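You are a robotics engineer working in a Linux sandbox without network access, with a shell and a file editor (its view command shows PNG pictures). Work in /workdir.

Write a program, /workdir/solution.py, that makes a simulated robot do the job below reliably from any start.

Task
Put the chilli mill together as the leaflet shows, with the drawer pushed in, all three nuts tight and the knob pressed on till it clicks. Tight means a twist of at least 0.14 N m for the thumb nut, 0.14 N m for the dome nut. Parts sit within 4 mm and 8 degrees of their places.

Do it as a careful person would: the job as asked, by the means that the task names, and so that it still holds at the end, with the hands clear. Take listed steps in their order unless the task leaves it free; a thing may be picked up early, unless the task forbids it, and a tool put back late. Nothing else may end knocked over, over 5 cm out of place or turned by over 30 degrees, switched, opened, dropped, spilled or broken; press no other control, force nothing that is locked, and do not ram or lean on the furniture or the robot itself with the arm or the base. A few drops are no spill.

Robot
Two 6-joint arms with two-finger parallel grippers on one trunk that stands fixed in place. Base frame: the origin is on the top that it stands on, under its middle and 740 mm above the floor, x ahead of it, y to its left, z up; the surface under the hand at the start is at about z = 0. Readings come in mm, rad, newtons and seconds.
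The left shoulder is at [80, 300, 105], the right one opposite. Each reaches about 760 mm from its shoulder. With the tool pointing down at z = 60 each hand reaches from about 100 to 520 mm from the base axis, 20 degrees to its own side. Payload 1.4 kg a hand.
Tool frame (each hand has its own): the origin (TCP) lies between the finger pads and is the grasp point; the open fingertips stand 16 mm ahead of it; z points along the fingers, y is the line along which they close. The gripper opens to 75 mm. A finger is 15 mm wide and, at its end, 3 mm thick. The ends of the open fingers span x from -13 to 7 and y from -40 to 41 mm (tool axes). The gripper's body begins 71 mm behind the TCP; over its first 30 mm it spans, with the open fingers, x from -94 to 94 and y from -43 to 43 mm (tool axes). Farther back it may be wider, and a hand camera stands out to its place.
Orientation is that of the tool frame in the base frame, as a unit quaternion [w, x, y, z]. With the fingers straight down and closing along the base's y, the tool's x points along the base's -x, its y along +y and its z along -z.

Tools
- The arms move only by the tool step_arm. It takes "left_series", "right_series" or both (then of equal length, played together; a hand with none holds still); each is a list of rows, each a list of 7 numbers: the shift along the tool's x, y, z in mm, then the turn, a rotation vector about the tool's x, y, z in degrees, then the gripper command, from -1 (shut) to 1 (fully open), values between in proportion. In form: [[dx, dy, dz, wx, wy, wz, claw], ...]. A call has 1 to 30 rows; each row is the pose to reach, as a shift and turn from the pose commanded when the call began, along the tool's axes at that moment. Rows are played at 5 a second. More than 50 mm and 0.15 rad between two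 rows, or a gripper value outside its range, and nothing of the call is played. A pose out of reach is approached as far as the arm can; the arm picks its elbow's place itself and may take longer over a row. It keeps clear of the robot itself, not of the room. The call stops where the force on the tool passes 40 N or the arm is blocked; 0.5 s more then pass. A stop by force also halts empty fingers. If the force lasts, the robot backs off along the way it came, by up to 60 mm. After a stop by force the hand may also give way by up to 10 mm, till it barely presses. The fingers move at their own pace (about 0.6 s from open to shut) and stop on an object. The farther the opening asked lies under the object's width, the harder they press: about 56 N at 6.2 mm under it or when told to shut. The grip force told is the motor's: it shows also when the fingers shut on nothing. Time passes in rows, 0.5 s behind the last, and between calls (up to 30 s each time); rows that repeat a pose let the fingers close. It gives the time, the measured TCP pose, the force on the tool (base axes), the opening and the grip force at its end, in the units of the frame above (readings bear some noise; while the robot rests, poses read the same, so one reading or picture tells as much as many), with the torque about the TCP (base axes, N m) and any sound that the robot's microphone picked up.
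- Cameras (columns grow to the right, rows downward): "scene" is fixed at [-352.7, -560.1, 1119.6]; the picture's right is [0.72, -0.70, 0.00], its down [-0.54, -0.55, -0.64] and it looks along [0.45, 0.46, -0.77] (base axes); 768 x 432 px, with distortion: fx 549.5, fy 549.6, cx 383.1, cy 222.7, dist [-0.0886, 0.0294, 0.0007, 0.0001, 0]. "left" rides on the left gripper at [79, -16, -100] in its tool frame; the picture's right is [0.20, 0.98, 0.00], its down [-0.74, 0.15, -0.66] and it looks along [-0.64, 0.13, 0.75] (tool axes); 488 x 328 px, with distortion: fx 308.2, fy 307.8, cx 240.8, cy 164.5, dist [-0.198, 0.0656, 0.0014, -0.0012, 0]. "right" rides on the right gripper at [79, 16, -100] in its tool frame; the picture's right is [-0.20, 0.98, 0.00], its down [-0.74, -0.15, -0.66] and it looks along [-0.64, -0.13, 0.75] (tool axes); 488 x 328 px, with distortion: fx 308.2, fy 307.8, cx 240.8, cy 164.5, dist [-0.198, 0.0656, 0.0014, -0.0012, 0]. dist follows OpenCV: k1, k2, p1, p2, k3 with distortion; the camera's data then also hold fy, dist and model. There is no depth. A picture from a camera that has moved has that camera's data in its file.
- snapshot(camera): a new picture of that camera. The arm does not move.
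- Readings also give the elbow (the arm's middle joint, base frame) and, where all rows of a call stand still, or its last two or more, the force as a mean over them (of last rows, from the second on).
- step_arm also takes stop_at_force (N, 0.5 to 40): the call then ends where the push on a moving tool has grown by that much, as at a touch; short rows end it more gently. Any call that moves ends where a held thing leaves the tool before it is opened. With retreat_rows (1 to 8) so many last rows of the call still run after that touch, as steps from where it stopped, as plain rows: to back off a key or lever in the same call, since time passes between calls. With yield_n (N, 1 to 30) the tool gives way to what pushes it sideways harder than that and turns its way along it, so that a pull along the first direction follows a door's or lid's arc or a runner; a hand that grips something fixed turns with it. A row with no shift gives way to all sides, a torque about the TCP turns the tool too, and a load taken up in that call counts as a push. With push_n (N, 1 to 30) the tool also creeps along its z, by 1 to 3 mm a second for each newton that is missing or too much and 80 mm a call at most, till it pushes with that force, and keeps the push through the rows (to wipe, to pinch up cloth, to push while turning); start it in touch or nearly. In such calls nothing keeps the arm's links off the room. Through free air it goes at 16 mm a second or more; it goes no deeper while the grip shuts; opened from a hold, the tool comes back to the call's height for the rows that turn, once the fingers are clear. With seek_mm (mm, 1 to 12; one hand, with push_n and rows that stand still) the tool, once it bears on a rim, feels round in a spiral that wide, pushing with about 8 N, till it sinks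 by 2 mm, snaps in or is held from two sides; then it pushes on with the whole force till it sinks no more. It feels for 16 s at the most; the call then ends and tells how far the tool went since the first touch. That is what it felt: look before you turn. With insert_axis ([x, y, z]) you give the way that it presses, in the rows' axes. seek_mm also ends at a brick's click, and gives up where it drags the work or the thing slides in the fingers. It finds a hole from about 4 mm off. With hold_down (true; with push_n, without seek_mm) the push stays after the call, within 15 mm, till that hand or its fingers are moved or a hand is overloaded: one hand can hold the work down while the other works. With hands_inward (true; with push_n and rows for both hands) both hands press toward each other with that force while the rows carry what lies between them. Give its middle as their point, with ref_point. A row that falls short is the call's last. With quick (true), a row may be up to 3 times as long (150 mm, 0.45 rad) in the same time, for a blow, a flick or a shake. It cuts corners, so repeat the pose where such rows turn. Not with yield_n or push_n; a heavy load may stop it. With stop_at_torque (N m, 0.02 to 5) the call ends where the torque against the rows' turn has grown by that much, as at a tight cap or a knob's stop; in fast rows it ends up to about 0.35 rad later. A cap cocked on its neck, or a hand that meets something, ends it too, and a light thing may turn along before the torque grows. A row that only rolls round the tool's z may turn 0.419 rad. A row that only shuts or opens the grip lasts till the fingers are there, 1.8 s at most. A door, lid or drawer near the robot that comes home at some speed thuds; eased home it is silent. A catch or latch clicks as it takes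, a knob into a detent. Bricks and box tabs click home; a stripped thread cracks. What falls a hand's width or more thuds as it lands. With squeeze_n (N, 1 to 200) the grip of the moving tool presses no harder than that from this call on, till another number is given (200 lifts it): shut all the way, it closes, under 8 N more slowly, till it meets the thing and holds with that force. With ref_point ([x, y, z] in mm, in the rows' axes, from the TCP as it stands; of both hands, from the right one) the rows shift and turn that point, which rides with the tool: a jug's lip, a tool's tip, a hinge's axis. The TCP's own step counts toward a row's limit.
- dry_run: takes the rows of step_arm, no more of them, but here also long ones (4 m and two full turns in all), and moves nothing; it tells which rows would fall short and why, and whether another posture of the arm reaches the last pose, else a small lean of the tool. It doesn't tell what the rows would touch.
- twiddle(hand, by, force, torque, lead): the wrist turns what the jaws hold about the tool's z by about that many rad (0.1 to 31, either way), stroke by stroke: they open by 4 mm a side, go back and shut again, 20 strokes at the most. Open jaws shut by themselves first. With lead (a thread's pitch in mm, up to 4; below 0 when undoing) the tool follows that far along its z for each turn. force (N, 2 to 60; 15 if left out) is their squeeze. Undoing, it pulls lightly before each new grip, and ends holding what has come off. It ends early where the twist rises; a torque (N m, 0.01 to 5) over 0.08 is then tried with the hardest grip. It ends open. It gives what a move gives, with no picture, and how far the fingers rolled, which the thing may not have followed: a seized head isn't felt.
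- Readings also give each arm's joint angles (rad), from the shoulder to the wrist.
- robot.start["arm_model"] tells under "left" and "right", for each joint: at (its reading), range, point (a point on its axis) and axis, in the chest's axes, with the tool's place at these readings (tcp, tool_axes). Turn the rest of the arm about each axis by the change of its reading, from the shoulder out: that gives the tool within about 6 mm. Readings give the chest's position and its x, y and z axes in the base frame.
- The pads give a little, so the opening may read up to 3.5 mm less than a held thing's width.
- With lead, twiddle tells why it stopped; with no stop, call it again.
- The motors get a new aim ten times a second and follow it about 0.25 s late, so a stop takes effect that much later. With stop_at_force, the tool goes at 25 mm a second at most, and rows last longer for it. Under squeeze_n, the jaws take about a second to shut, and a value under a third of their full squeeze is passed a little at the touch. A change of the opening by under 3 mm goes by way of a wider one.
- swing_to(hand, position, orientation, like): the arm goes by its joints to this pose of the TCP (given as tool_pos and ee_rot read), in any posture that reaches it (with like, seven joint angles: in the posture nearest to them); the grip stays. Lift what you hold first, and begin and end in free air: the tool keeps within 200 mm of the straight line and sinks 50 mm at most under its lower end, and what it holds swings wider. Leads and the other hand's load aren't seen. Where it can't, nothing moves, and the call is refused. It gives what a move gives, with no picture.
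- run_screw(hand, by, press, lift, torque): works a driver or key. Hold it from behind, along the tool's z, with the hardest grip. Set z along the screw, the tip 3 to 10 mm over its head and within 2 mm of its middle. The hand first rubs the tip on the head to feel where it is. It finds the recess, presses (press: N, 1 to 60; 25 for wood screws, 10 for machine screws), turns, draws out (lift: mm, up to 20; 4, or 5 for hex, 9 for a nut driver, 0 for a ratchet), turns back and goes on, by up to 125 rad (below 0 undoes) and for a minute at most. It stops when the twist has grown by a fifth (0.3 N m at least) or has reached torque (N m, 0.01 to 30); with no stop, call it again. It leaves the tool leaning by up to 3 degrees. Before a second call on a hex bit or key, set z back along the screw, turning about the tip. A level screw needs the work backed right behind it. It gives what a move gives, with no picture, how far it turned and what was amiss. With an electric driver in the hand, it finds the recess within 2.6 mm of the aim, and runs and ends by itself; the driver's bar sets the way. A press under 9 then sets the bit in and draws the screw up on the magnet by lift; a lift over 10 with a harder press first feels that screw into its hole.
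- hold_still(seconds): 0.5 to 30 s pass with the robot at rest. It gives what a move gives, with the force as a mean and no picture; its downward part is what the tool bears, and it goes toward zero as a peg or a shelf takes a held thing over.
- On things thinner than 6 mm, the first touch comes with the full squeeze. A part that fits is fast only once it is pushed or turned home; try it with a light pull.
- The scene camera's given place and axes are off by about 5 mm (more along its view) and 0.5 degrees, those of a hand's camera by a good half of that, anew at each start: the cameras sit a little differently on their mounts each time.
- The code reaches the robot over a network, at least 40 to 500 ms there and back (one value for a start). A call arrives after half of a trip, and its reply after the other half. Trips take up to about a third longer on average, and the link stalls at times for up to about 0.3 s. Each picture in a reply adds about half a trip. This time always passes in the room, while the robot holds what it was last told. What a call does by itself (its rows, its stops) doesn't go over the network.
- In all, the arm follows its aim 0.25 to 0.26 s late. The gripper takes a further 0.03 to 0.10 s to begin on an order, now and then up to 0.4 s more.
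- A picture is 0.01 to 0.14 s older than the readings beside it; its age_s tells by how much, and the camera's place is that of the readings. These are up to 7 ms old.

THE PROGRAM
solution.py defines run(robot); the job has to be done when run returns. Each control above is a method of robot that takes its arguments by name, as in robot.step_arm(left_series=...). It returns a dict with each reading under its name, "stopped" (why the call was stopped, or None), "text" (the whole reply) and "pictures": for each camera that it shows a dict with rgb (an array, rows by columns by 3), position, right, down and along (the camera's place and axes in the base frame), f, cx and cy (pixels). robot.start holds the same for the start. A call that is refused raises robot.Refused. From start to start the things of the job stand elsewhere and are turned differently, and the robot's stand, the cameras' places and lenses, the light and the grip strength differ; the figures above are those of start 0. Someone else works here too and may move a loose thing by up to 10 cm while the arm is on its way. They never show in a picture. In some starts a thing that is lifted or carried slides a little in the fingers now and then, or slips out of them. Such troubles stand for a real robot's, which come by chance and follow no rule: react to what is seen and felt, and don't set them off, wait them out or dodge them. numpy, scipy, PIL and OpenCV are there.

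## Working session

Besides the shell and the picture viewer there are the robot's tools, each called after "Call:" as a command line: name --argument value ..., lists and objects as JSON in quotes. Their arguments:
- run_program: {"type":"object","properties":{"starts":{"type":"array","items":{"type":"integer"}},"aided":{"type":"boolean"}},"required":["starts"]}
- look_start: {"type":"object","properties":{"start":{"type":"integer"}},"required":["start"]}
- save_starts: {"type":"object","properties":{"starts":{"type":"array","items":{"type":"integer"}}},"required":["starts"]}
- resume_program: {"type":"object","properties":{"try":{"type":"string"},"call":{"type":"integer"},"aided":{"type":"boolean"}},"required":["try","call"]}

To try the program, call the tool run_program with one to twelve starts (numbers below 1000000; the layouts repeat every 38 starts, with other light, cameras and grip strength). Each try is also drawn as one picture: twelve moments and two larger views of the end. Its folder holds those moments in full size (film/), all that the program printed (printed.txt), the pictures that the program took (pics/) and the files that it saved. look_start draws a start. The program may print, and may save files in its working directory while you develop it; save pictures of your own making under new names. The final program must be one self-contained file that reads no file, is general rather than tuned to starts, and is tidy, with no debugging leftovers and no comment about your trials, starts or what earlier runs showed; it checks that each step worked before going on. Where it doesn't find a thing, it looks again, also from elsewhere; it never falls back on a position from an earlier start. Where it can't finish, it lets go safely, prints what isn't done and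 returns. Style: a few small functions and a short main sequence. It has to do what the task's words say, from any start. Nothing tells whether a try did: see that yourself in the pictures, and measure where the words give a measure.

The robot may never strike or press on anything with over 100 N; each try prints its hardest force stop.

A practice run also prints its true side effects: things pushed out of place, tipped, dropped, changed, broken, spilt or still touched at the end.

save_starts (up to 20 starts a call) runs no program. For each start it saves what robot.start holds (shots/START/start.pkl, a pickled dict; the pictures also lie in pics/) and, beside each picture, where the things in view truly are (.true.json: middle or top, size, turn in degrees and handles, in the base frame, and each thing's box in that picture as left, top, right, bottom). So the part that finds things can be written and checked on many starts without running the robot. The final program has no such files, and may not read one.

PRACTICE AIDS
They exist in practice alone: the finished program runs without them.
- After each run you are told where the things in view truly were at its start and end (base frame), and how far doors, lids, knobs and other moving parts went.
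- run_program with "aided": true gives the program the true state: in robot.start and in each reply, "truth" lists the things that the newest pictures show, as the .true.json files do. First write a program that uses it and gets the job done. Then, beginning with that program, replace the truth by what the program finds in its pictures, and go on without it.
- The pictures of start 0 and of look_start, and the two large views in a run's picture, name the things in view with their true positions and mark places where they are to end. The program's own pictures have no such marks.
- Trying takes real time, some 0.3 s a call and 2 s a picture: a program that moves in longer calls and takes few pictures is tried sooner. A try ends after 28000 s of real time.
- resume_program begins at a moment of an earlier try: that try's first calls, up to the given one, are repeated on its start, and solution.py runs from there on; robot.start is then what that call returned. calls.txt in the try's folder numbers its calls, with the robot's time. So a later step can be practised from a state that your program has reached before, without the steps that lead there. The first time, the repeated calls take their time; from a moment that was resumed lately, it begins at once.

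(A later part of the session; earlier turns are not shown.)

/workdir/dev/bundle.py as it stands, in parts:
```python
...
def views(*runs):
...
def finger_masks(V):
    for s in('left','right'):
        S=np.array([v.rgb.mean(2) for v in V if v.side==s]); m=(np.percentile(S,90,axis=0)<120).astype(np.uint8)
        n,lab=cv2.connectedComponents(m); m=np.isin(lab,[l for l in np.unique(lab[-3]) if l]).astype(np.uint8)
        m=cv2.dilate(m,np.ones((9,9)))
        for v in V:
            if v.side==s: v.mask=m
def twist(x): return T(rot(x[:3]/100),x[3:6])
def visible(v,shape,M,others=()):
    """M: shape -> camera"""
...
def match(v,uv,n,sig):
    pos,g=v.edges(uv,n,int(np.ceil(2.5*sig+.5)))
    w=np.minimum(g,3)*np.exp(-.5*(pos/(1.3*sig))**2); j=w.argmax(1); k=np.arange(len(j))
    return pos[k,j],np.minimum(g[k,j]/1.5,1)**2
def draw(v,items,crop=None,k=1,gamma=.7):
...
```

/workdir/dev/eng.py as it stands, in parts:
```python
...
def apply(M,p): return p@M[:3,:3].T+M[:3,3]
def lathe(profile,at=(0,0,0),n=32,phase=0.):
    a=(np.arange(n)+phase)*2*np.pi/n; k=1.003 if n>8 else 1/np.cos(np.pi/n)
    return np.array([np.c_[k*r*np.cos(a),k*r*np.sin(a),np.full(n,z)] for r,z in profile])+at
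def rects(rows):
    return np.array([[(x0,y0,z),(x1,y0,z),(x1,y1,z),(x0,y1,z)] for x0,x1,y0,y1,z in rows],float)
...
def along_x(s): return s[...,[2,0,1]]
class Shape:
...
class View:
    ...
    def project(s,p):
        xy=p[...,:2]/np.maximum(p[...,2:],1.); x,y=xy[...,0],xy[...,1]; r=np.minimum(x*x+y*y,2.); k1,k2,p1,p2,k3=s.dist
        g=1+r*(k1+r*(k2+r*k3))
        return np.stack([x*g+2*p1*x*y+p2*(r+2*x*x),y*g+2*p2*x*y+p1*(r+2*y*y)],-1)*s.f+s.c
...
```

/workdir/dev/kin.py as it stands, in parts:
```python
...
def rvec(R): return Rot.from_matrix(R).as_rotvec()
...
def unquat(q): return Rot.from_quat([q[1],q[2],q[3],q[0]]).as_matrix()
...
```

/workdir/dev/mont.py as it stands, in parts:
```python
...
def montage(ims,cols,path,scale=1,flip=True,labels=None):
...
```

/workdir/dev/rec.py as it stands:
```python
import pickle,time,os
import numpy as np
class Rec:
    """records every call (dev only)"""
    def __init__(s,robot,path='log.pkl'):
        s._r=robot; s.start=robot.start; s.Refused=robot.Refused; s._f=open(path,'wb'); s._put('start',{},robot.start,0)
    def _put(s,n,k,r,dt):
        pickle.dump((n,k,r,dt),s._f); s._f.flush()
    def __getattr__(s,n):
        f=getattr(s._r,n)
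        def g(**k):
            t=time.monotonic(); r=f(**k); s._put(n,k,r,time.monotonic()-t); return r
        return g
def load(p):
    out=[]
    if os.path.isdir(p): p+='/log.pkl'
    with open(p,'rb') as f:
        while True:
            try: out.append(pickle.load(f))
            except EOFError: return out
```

View /tmp/a.png

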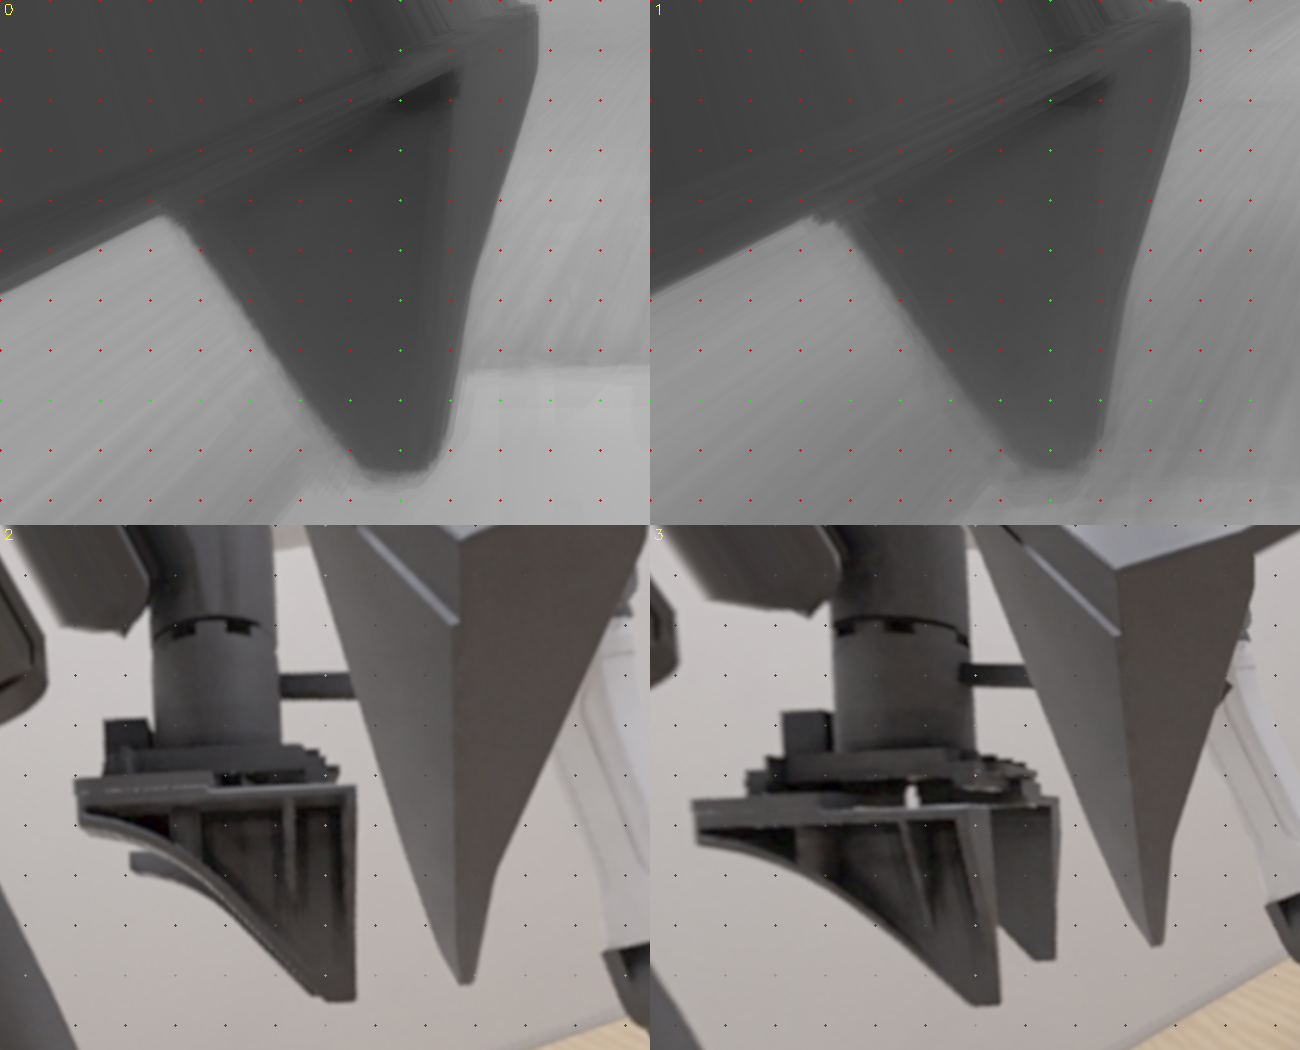

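```bash
cd /workdir; export OMP_NUM_THREADS=1 OPENBLAS_NUM_THREADS=1; cat >> dev/bundle.py <<'E'
def bundle(make,par,obs,groups,sigs,prior,parw=.05,keep=None):
    """obs: dicts v,M(shape->cam),g(group),arg ; each group has one camera-frame twist"""
    x=np.array(list(par.values()),float); x0=x.copy(); G=lambda x:type('g',(),dict(zip(par,x))); D=np.zeros((groups,6)); n0=len(x)
    for sig in sigs:
        N=n0+6*groups; H=np.zeros((N,N)); b=np.zeros(N); cache={}
        for o in obs:
            a=o.get('arg')
            if a not in cache:
                S=make(G(x),a,None); cache[a]=S,[(make(G(x+e*.001),a,S.counts).p-S.p)/.001 for e in np.eye(n0)]
            S,dS=cache[a]; v=o['v']; M=twist(D[o['g']])@o['M']; i,uv,n=visible(v,S,M)
            if keep is not None: k=keep(S.p[i]); i,uv,n=i[k],uv[k],n[k]
            if len(i)==0: continue
            d,w=match(v,uv,n,sig); p=apply(M,S.p[i])
            Gp=np.stack([((v.project(p+e*.01)-uv)*n).sum(1)/.01 for e in np.eye(3)],1)
            Jm=np.zeros((len(i),N)); Jm[:,n0+6*o['g']:][:,:6]=np.c_[np.cross(p,Gp)/100,Gp]
            Jm[:,:n0]=np.stack([((q[i]@M[:3,:3].T)*Gp).sum(1) for q in dS],1)
            w=w/(1+(d/sig)**2)/sig**2/4; H+=Jm.T*w@Jm; b+=Jm.T@(w*d); o['q']=(len(w),round(w.sum()*sig**2*4/len(w),2),round(np.sqrt((w*d*d).sum()/max(w.sum(),1e-9)),2)); o['uv']=uv; o['fit']=M
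        P=np.r_[np.ones(n0)*parw*(1 if sig<2.1 else 1e4),np.tile(1/np.array(prior)**2,groups)]
        dx=np.linalg.solve(H+np.diag(P),b-P*np.r_[x-x0,D.ravel()]); x+=dx[:n0]; D+=dx[n0:].reshape(-1,6)
    return dict(zip(par,x.round(2).tolist())),D
E
cat > /tmp/t.py <<'E'
import sys; sys.path.insert(0,'/workdir/dev')
from bundle import *
par=dict(zt=14.5,a0=-7,b0=6.5,c0=0,d0=2.5,z1=-20,a1=-34,b1=8,c1=1.3,d1=8,a2=-66,b2=10,c2=3,d2=22)
def make(g,w,counts):
    f=rects([(g.a2,g.b2,g.c2,g.d2,-74),(g.a2,g.b2,g.c2,g.d2,-62),(g.a1,g.b1,g.c1,g.d1,g.z1),(g.a0,g.b0,g.c0,g.d0,g.zt),(0,0,1,1,g.zt)])+[0,w/2,0]
    return Shape(f,(f*[1,-1,1])[:,::-1],counts=counts)
obs=[];g=2
for v in views('/workdir/runs/007_start3'):
    s=v.side; obs.append(dict(v=v,M=inv(v.pose)@T(unquat(v.r[s+'_ee_rot']),v.r[s+'_tool_pos']),g=int(s=='right'),arg=round(v.r[s+'_width'],1)))
for st in range(38):
    d=pickle.load(open(f'/workdir/shots/{st}/start.pkl','rb'))
    for s in('left','right'):
        v=View(d['pictures'][s]); obs.append(dict(v=v,M=inv(v.pose)@T(unquat(d[s+'_ee_rot']),d[s+'_tool_pos']),g=g,arg=75.)); g+=1
for o in obs: o['v'].mask=np.zeros((328,488),np.uint8); o['v'].mask[275:]=1
p,D=bundle(make,par,obs,g,(10,8,6,5,4,3,3,2,2,2,1.5,1.5,1,1,.7,.7),[.6,.6,.6,2.5,2.5,2.5],keep=lambda p:p[:,2]>-55)
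print(p); print(D[:2]); print(D[2::2].mean(0),D[2::2].std(0)); print(D[3::2].mean(0),D[3::2].std(0)); print(np.array([o['q'] for o in obs])[:,1:].T)
s=[0,3,5,8,12,13,30,41,60]
montage([draw(obs[i]['v'],[obs[i]['uv']]) for i in s],3,'/tmp/a.png',labels=s)
E
time python3 /tmp/t.py
```

```text
{'zt': 13.56, 'a0': -5.16, 'b0': 6.52, 'c0': -0.3, 'd0': 2.63, 'z1': -13.01, 'a1': -28.74, 'b1': 6.74, 'c1': 0.57, 'd1': 7.17, 'a2': -71.86, 'b2': 6.63, 'c2': 3.73, 'd2': 27.68}
[[ 0.1  -0.15  0.05 -3.57 -1.04 -1.3 ]
 [-0.36  0.08  0.06  1.88  1.58 -2.91]]
[-0.   -0.14 -0.03 -0.23  0.13  0.37] [0.21 0.22 0.28 1.38 1.6  2.95]
[ 0.04 -0.1   0.04 -0.02 -0.27 -0.23] [0.21 0.24 0.26 1.75 1.89 3.32]
[[0.59 0.64 0.6  0.69 0.7  0.14 0.66 0.69 0.74 0.64 0.58 0.15 0.64 0.71 0.71 0.78 0.77 0.71 0.69 0.72 0.8  0.73 0.72 0.69 0.8  0.74 0.73 0.71 0.71 0.66 0.78 0.73 0.85
  0.78 0.78 0.7  0.78 0.71 0.83 0.73 0.74 0.7  0.78 0.65 0.66 0.68 0.74 0.76 0.73 0.63 0.67 0.66 0.75 0.73 0.88 0.73 0.75 0.74 0.84 0.76 0.73 0.77 0.68 0.72 0.69 0.71
  0.79 0.7  0.87 0.73 0.72 0.69 0.65 0.63 0.71 0.76 0.73 0.65 0.67 0.67 0.9  0.69 0.83 0.76 0.67 0.66 0.88 0.67]
 [0.31 0.33 0.45 0.36 0.35 1.1  0.24 0.29 0.35 0.44 0.5  1.15 0.25 0.25 0.21 0.21 0.2  0.23 0.21 0.21 0.21 0.22 0.22 0.28 0.22 0.21 0.21 0.2  0.21 0.24 0.22 0.24 0.2
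  0.2  0.23 0.26 0.2  0.22 0.22 0.2  0.24 0.21 0.21 0.26 0.24 0.22 0.2  0.21 0.19 0.22 0.23 0.23 0.22 0.25 0.21 0.2  0.2  0.23 0.23 0.19 0.23 0.18 0.25 0.2  0.21 0.23
  0.24 0.21 0.24 0.25 0.21 0.23 0.24 0.28 0.26 0.19 0.2  0.3  0.22 0.25 0.19 0.21 0.22 0.21 0.21 0.25 0.2  0.26]]
real	0m13.696s
user	0m13.145s
sys	0m0.476s
```

View /tmp/a.png

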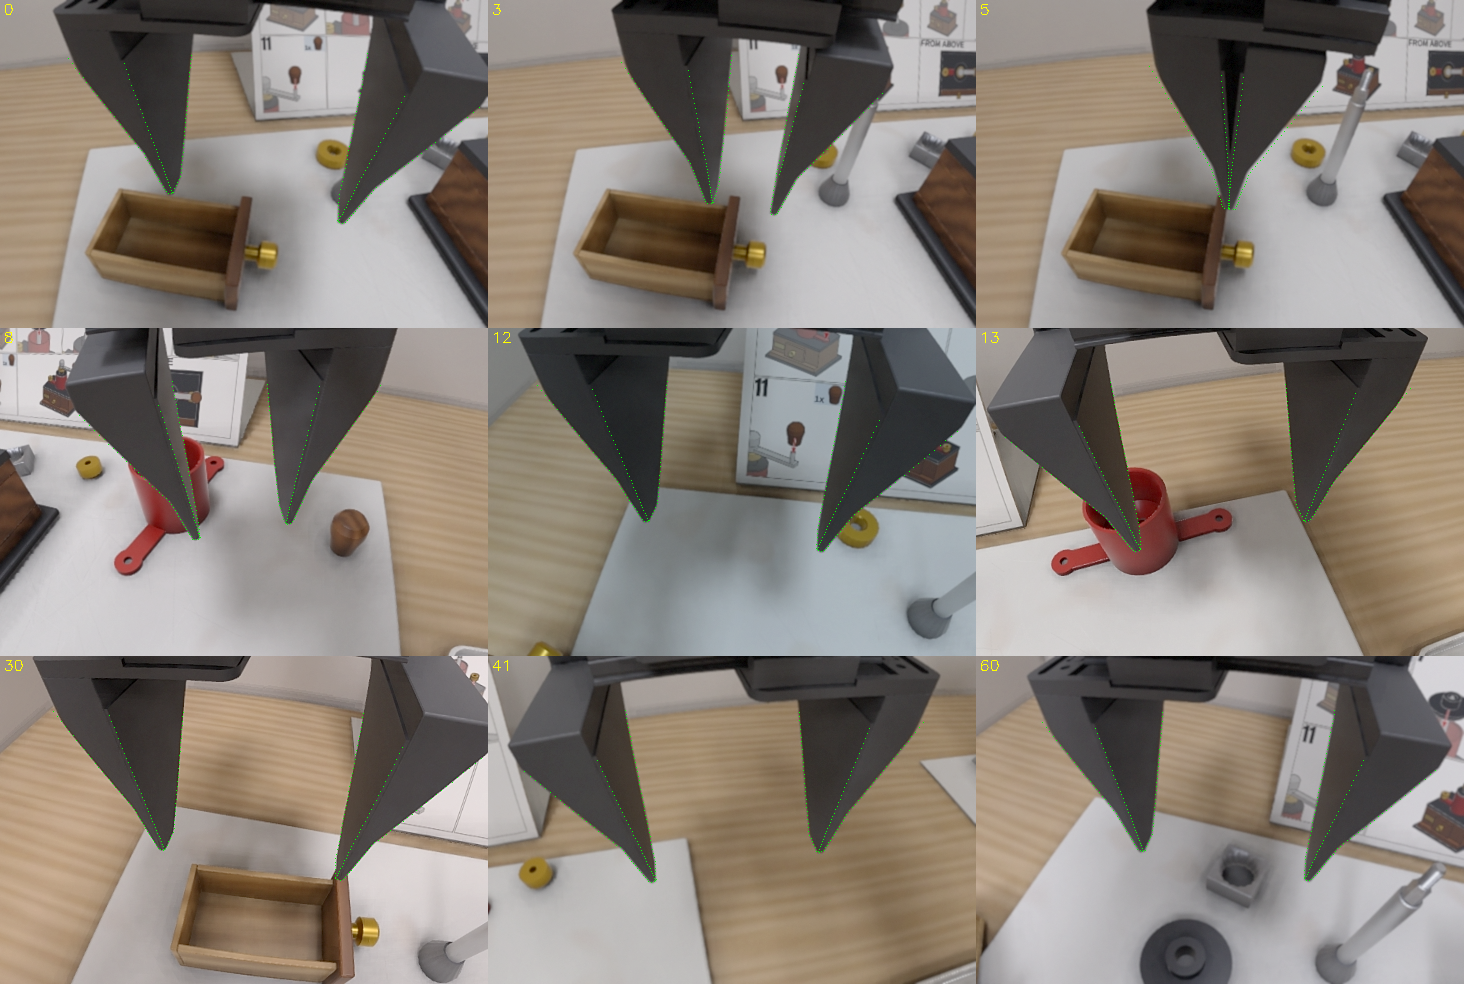

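```bash
cd /workdir; export OMP_NUM_THREADS=1 OPENBLAS_NUM_THREADS=1; cat > /tmp/parts.py <<'E'
import sys; sys.path.insert(0,'/workdir/dev')
from bundle import *
from scipy.optimize import least_squares
V=views('/workdir/runs/004_start3','/workdir/runs/005_start3'); finger_masks(V); cams=pickle.load(open('/tmp/cams.pkl','rb'))
st=load('/workdir/runs/004_start3')[0][2]
for s in('left','right'):
    k=Kin(st,s); mt=inv(k.home)@View(st['pictures'][s]).pose; W=[(i,v) for i,v in enumerate(V) if v.side==s]
    for i,v in W: v.q=k.ik(v.pose@inv(mt),np.array(v.r[s+'_joint angles'])[J]); v.good=i in cams and cams[i][1][2]<.4 and i not in(60,44,34)
    def pred(v,x): return T(p=x[18:21])@k.fk(v.q+(x[:6]+x[12:18]*k.fk(v.q,True)[1][2]/300)/1000)@twist(x[6:12])@mt
    def res(x):
        o=[]
        for i,v in W:
            if v.good: e=mt@inv(pred(v,x))@cams[i][0]@inv(mt); o.append(np.r_[e[:3,3],rvec(e[:3,:3])*150])
        return np.r_[np.ravel(o),x[:6]/60,x[6:9]/.8,x[9:12]/4,x[12:18]/30,x[18:]/3]
    r=least_squares(res,np.zeros(21)); print(r.x,r.fun[:-21].reshape(-1,6).std(0))
    for i,v in W: v.C=cams[i][0] if v.good else pred(v,r.x)
def at(x,y,z,yaw,off=(0,0,0)): return T(rot([0,0,np.radians(yaw+90)]),(x,y,z))@T(p=off)
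def tube(p,**k): return lathe([*p,p[0]],**k)
def drawer(g,a,c):
    tray=rects([(40,40,0,0,0),(0,g.L,-g.w,g.w,0),(0,g.L,-g.w,g.w,g.h),(.1,g.L-g.t,g.t-g.w,g.w-g.t,g.h),(.1,g.L-g.t,g.t-g.w,g.w-g.t,g.f),(40,40,0,0,g.f)])
    knob=along_x(lathe([(0,g.k0),(g.kr-2,g.k0),(g.kr,g.k0+2),(g.kr,g.k1),(g.sr,g.k1),(g.sr,-g.ft)],n=20))+[0,0,g.kz]
    return Shape(tray,box(-g.ft,0,-g.fw,g.fw,0,g.fh),knob,counts=c)
M=dict(
 drawer=(drawer,dict(L=88,w=28,h=36,t=4,f=4,ft=8,fw=33,fh=42,k0=-31,k1=-19,kr=9,sr=4.5,kz=20),[(at(356,293,10,-19,(-28.5,0,0)),(23,24,25,26,27,30))]),
 spindle=(lambda g,a,c:Shape(lathe([(0,0),(g.R,0),(g.R,g.z0),(g.r1,g.z1),(g.r,g.z1),(g.r,g.z2-.6),(g.r-.6,g.z2),(0,g.z2)]),lathe([(g.hx,g.z2),(g.hx,g.z3),(0,g.z3)],n=6,phase=.5*int(sys.argv[2])),lathe([(g.tr,g.z3),(g.tr,g.z4-1),(g.tr-1,g.z4),(0,g.z4)],n=16),counts=c,step=1),dict(R=14,z0=3,r1=7,z1=20,r=6,z2=100,hx=4.5,z3=110,tr=3,z4=122),[(at(395,155,10,-90),(1,2,8,15,18,23,24,26,28,29,30,31,32))]),
 ring=(lambda g,a,c:Shape(box(-g.w,g.w,-g.w,g.w,0,g.h),lathe([(g.r+1,g.h+.02),(g.r,g.h+.02),(g.r,g.h-.5)]),counts=c,step=1),dict(w=18,h=18,r=16),[(at(426,21,10,124),(3,6,28,31,43,44,47,59,60))]),
 hopper=(lambda g,a,c:Shape(lathe([(0,0),(g.R0,0),(g.R,g.h),(g.r,g.h),(g.r-1,25),(0,25)]),box(-g.w,g.w,-g.e+5,g.e-5,0,g.t-.01),*[tube([(g.hr,0),(g.er,0),(g.er,g.t),(g.hr,g.t)],at=(0,s*g.e,0),n=20) for s in(1,-1)],counts=c,step=1.5),dict(R0=28.5,R=29.5,h=58,r=26.5,w=8,e=66.5,t=4,hr=3.8,er=10.5),[(at(413,-183,10,-13),(1,2,3,8,12,15,18,45,46,47,48,49,53))]),
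 lid=(lambda g,a,c:Shape(tube([(g.r,0),(26,0),(26,g.z0),(g.R,g.z0),(g.R,g.z1),(g.hr,g.z2),(g.hr,g.h),(g.r,g.h)]),counts=c,step=1),dict(r=6.4,z0=4,R=29.5,z1=7,z2=7.5,hr=12,h=21),[(at(136,112,0,91),(34,35,36,39))]),
 spacer=(lambda g,a,c:Shape(tube([(g.r,0),(g.R,0),(g.R,g.h),(g.r,g.h)]),counts=c,step=1),dict(r=6.5,R=17,h=11),[(at(445,148,10,170),(0,1,21,23,24,26,33))]),
 crank=(lambda g,a,c:Shape(lathe([(0,0),(g.R,0),(g.R,g.h),(0,g.h)]),lathe([(g.hx+1,g.h+.02),(g.hx,g.h+.02),(g.hx,g.h-.5)],n=6),box(-g.w,g.w,-g.L,-5,.01,g.t),lathe([(g.pr+1,g.t+.01),(g.pr,g.t+.01),(g.pr,g.ph-1),(g.pr-1,g.ph),(0,g.ph)],(0,-g.py,0),16),counts=c,step=1),dict(R=11.5,h=10,hx=4.8,w=7,L=84.5,t=5,pr=4,ph=26,py=77),[(at(240,-268,10,-57,(0,36.5,0)),(50,51,52,53,54))]),
 nut=(lambda g,a,c:Shape(tube([(g.r,0),(g.b,0),(g.b,g.z),(g.R,g.z),(g.R,g.h),(g.r,g.h)]),counts=c,step=1),dict(r=3,b=8,z=3.5,R=12.5,h=15),[(at(188,11,10,0),(35,36,40,41,42,55,56)),(at(438,-76,10,0),(45,47,48,49,59))]),
 dome=(lambda g,a,c:Shape(lathe([(0,0),(g.R,0),(g.R,g.z),(g.r1,g.z1),(g.r,g.h),(0,g.h)]),counts=c,step=1),dict(R=12.5,z=12,r1=9.5,z1=17,r=4.5,h=20),[(at(142,-85,0,0),(3,6,35,36,41,55,56))]),
 knob=(lambda g,a,c:Shape(lathe([(0,0),(g.r0,0),(g.r1,12),(g.r2,23),(g.R,g.z),(g.r,g.h-1),(0,g.h)]),counts=c,step=1),dict(r0=9.5,r1=11,r2=14,R=14.5,z=29,r=9,h=36),[(at(402,-328,10,0),(46,48,53,57,58))]))
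ims=[];lab=[]
for name in sys.argv[1].split(','):
    make,par,inst=M[name]; obs=[]; S=make(type('g',(),par),None,None)
    for P,ids in inst:
        for i in ids:
            v=V[i]; M0=inv(v.C)@P; j,uv,n=visible(v,S,M0)
            if len(j)<10: continue
            gx=cv2.Sobel(v.img,-1,1,0);gy=cv2.Sobel(v.img,-1,0,1); best=[]
            for du in range(-9,10):
                for dv in range(-9,10):
                    u=np.clip((uv+[du,dv]).round().astype(int),0,v.size-1); a,b=gx[u[:,1],u[:,0]],gy[u[:,1],u[:,0]]
                    best.append(((((a*n[:,:1]+b*n[:,1:])**2).sum(1)/((a*a+b*b).sum(1)+600)).mean()-(du*du+dv*dv)*4e-4,du,dv))
            _,du,dv=max(best); obs.append(dict(v=v,M=T(p=np.array([du,dv,0])*M0[2,3]/300)@M0,g=len(obs),i=i))
    p,D=bundle(make,par,obs,len(obs),(3,2.5,2,2,1.5,1.5,1,1,1,.7,.7,.7),[.5,.5,.5,2,2,1.5],parw=.5)
    print(name,p,'\n',[(o['i'],*map(float,o['q'][1:]),round(float(d[5]),1)) for o,d in zip(obs,D)])
    for o in sorted(obs,key=lambda o:o['M'][2,3])[:2]:
        h=int(min(np.ptp(o['uv'],axis=0).max()/2+10,160)); ims.append(draw(o['v'],[o['uv']],((o['uv'].max(0)+o['uv'].min(0))/2,h),150/h)); lab.append(o['i'])
montage(ims,5,'/tmp/a.png',labels=lab)
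E
time python3 /tmp/parts.py drawer,spindle,ring,hopper,lid,spacer,crank,nut,dome,knob 0
```

```text
[ -8.15   5.94  59.3  -27.86 -17.99   5.49  -0.45  -0.28  -0.09  -0.12   4.49  -4.87  -0.     8.96  37.21 -44.82 -27.31  -1.14  -1.46  -0.51  -0.26] [0.92 1.57 1.77 0.66 0.68 1.28]
[  9.41  -5.1    9.67 -16.84  24.16  -4.07   0.74   0.55   0.03   0.07  -1.96   0.3   -0.    -6.1   17.79 -20.91 -13.01   0.59  -5.13   2.29  -3.37] [0.9  1.01 1.2  0.72 0.57 1.15]
drawer {'L': 90.37, 'w': 27.79, 'h': 35.78, 't': 3.78, 'f': 4.87, 'ft': 7.42, 'fw': 32.67, 'fh': 40.68, 'k0': -28.74, 'k1': -17.83, 'kr': 8.7, 'sr': 4.65, 'kz': 22.52} 
 [(23, 0.61, 0.39, 0.0), (24, 0.49, 0.42, 2.4), (25, 0.62, 0.4, 2.1), (26, 0.56, 0.44, -1.4), (27, 0.57, 0.39, -2.0), (30, 0.72, 0.38, -1.2)]
spindle {'R': 13.8, 'z0': 5.18, 'r1': 6.47, 'z1': 21.97, 'r': 5.96, 'z2': 99.39, 'hx': 3.91, 'z3': 109.06, 'tr': 2.89, 'z4': 121.93} 
 [(1, 0.74, 0.31, 0.4), (2, 0.81, 0.3, 1.0), (8, 0.67, 0.36, 0.6), (15, 0.66, 0.38, 0.2), (18, 0.7, 0.32, 0.3), (23, 0.81, 0.31, 0.2), (24, 0.71, 0.36, 1.5), (26, 0.81, 0.33, -0.8), (28, 0.54, 0.44, -1.6), (29, 0.69, 0.39, -0.3), (30, 0.55, 0.49, -0.2), (31, 0.63, 0.4, -0.3), (32, 0.62, 0.4, -2.0)]
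ring {'w': 17.87, 'h': 16.8, 'r': 14.44} 
 [(3, 0.47, 0.43, 0.2), (6, 0.46, 0.47, 0.4), (28, 0.7, 0.39, -0.1), (31, 0.6, 0.48, 0.3), (43, 0.45, 0.44, 0.8), (44, 0.54, 0.42, -0.2), (47, 0.72, 0.36, 0.0), (59, 0.63, 0.45, -0.1), (60, 0.6, 0.43, -0.6)]
hopper {'R0': 28.96, 'R': 28.92, 'h': 58.5, 'r': 26.65, 'w': 8.67, 'e': 65.82, 't': 4.35, 'hr': 3.31, 'er': 10.96} 
 [(1, 0.68, 0.44, -0.4), (2, 0.68, 0.43, 0.3), (3, 0.56, 0.53, 0.6), (8, 0.71, 0.43, 1.4), (12, 0.7, 0.43, 0.3), (15, 0.75, 0.4, -0.5), (18, 0.75, 0.38, 0.7), (45, 0.69, 0.35, -1.7), (46, 0.57, 0.48, -1.1), (47, 0.67, 0.36, -1.0), (48, 0.65, 0.44, -1.9), (49, 0.6, 0.48, -0.8), (53, 0.71, 0.42, 2.0)]
lid {'r': 6.49, 'z0': 5.18, 'R': 29.82, 'z1': 7.07, 'z2': 7.71, 'hr': 12.15, 'h': 19.58} 
 [(34, 0.8, 0.26, 0.6), (35, 0.55, 0.34, 0.8), (36, 0.61, 0.36, -0.5), (39, 0.74, 0.29, -0.7)]
spacer {'r': 6.51, 'R': 16.59, 'h': 10.55} 
 [(0, 0.82, 0.29, -1.0), (1, 0.84, 0.26, -0.5), (21, 0.79, 0.3, 0.3), (23, 0.76, 0.32, 0.6), (24, 0.79, 0.27, 0.6), (26, 0.71, 0.4, 0.8), (33, 0.66, 0.41, -1.7)]
crank {'R': 10.77, 'h': 11.4, 'hx': 4.26, 'w': 6.83, 'L': 86.04, 't': 5.28, 'pr': 3.92, 'ph': 26.21, 'py': 78.51} 
 [(50, 0.64, 0.42, 0.2), (51, 0.58, 0.42, 0.9), (52, 0.7, 0.38, -0.8), (53, 0.64, 0.36, -0.1), (54, 0.49, 0.39, -3.3)]
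nut {'r': 3.08, 'b': 7.7, 'z': 5.15, 'R': 12.25, 'h': 15.15} 
 [(35, 0.8, 0.29, 1.0), (36, 0.8, 0.27, -0.1), (40, 0.73, 0.28, -0.0), (41, 0.86, 0.24, -0.3), (42, 0.79, 0.22, 0.0), (55, 0.77, 0.25, -0.4), (56, 0.83, 0.26, 0.1), (45, 0.9, 0.21, 0.0), (47, 0.91, 0.22, 0.2), (48, 0.77, 0.24, -0.3), (49, 0.75, 0.28, -0.1), (59, 0.86, 0.25, -0.7)]
dome {'R': 12.42, 'z': 13.07, 'r1': 9.67, 'z1': 17.37, 'r': 4.65, 'h': 20.0} 
 [(3, 0.89, 0.21, -0.2), (6, 0.92, 0.17, -0.2), (35, 0.87, 0.16, 0.1), (36, 0.89, 0.14, 0.2), (41, 0.96, 0.12, 0.3), (55, 0.75, 0.32, -1.1), (56, 0.65, 0.23, 0.8)]
knob {'r0': 9.64, 'r1': 11.75, 'r2': 14.07, 'R': 13.83, 'z': 28.62, 'r': 10.37, 'h': 35.1} 
 [(46, 0.77, 0.27, 0.3), (48, 0.79, 0.28, -0.0), (53, 0.78, 0.25, 1.2), (57, 0.68, 0.35, -1.9), (58, 0.72, 0.29, 0.3)]
real	0m18.523s
user	0m17.666s
sys	0m0.524s
```

View /tmp/a.png

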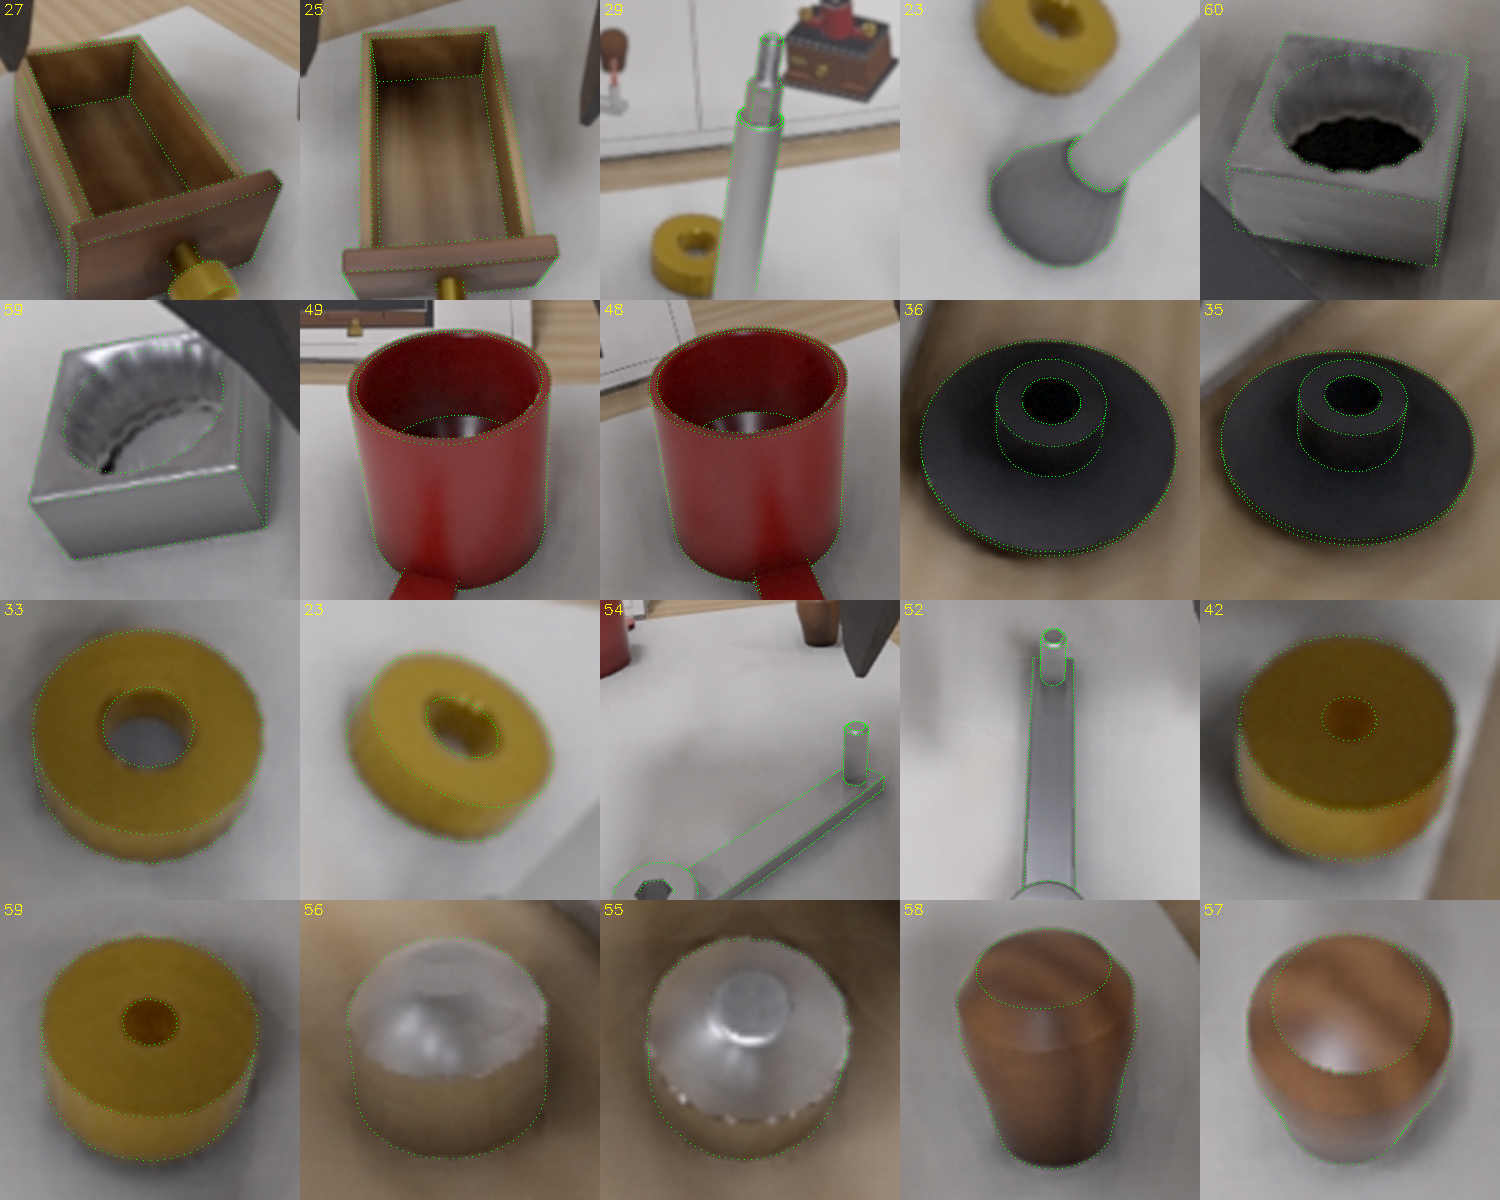

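```bash
cd /workdir; cat > /tmp/t.py <<'E'
import sys; sys.path.insert(0,'/workdir/dev')
from bundle import *
ims=[];S=[27,28,37,35,30,26]
for s in range(38):
    d=pickle.load(open(f'/workdir/shots/{s}/start.pkl','rb')); p=d['pictures']['scene']
    print(s,np.round(d['left_tool_pos']),np.round(d['right_tool_pos']),np.round(d['left_ee_rot'],1),np.round(d['right_ee_rot'],1),p['position'].round(),round(p['f']))
for s in S: ims.append(pickle.load(open(f'/workdir/shots/{s}/start.pkl','rb'))['pictures']['scene']['rgb'])
montage(ims,2,'/tmp/a.png',flip=False,labels=S)
E
python3 /tmp/t.py | awk 'NR%3==1 || NR==29 || NR==38'
```

```text
0 [399. 292. 115.] [ 400. -292.  122.] [ 0. -0.  1. -0.] [-0.  0.  1.  0.] [-353. -560. 1120.] 550
3 [399. 292. 116.] [ 399. -293.  122.] [ 0. -0.  1. -0.] [-0.  0.  1.  0.] [  91. -110. 1049.] 402
6 [399. 293. 116.] [ 400. -293.  123.] [-0. -0.  1. -0.] [-0. -0.  1.  0.] [-213.   95. 1342.] 550
9 [398. 291. 115.] [ 399. -292.  122.] [-0. -0.  1. -0.] [-0.  0.  1.  0.] [   1.   84. 1088.] 406
12 [398. 292. 116.] [ 399. -293.  123.] [-0. -0.  1. -0.] [-0.  0.  1.  0.] [  28.  118. 1059.] 480
15 [400. 292. 116.] [ 399. -293.  122.] [ 0. -0.  1. -0.] [-0.  0.  1.  0.] [  86. -198. 1065.] 550
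18 [399. 292. 115.] [ 400. -293.  122.] [ 0. -0.  1. -0.] [-0.  0.  1.  0.] [  83.   -9. 1091.] 435
21 [308. 293. 125.] [ 400. -293.  123.] [ 0. -0.  1. -0.] [-0.  0.  1.  0.] [  16.   90. 1124.] 472
24 [398. 292. 115.] [ 400. -294.  123.] [-0. -0.  1. -0.] [-0. -0.  1.  0.] [ -59.   -2. 1033.] 534
27 [400. 292. 117.] [ 308. -293.  124.] [ 0. -0.  1. -0.] [-0.  0.  1.  0.] [-98.  36. 629.] 299
28 [400. 293. 118.] [ 308. -294.  125.] [ 0. -0.  1. -0.] [-0.  0.  1.  0.] [-304.  408. 1476.] 550
30 [400. 293. 115.] [ 399. -293.  123.] [ 0. -0.  1. -0.] [-0.  0.  1.  0.] [  38. -290. 1099.] 500
33 [399. 292. 116.] [ 400. -293.  122.] [ 0. -0.  1. -0.] [-0.  0.  1.  0.] [  77.  227. 1024.] 428
36 [398. 292. 116.] [ 400. -293.  123.] [ 0. -0.  1. -0.] [-0.  0.  1.  0.] [  87.  122. 1016.] 403
37 [400. 293. 125.] [ 398. -292.  119.] [ 0. -0.  1. -0.] [-0.  0.  1.  0.] [  38. -100. 1093.] 440
```

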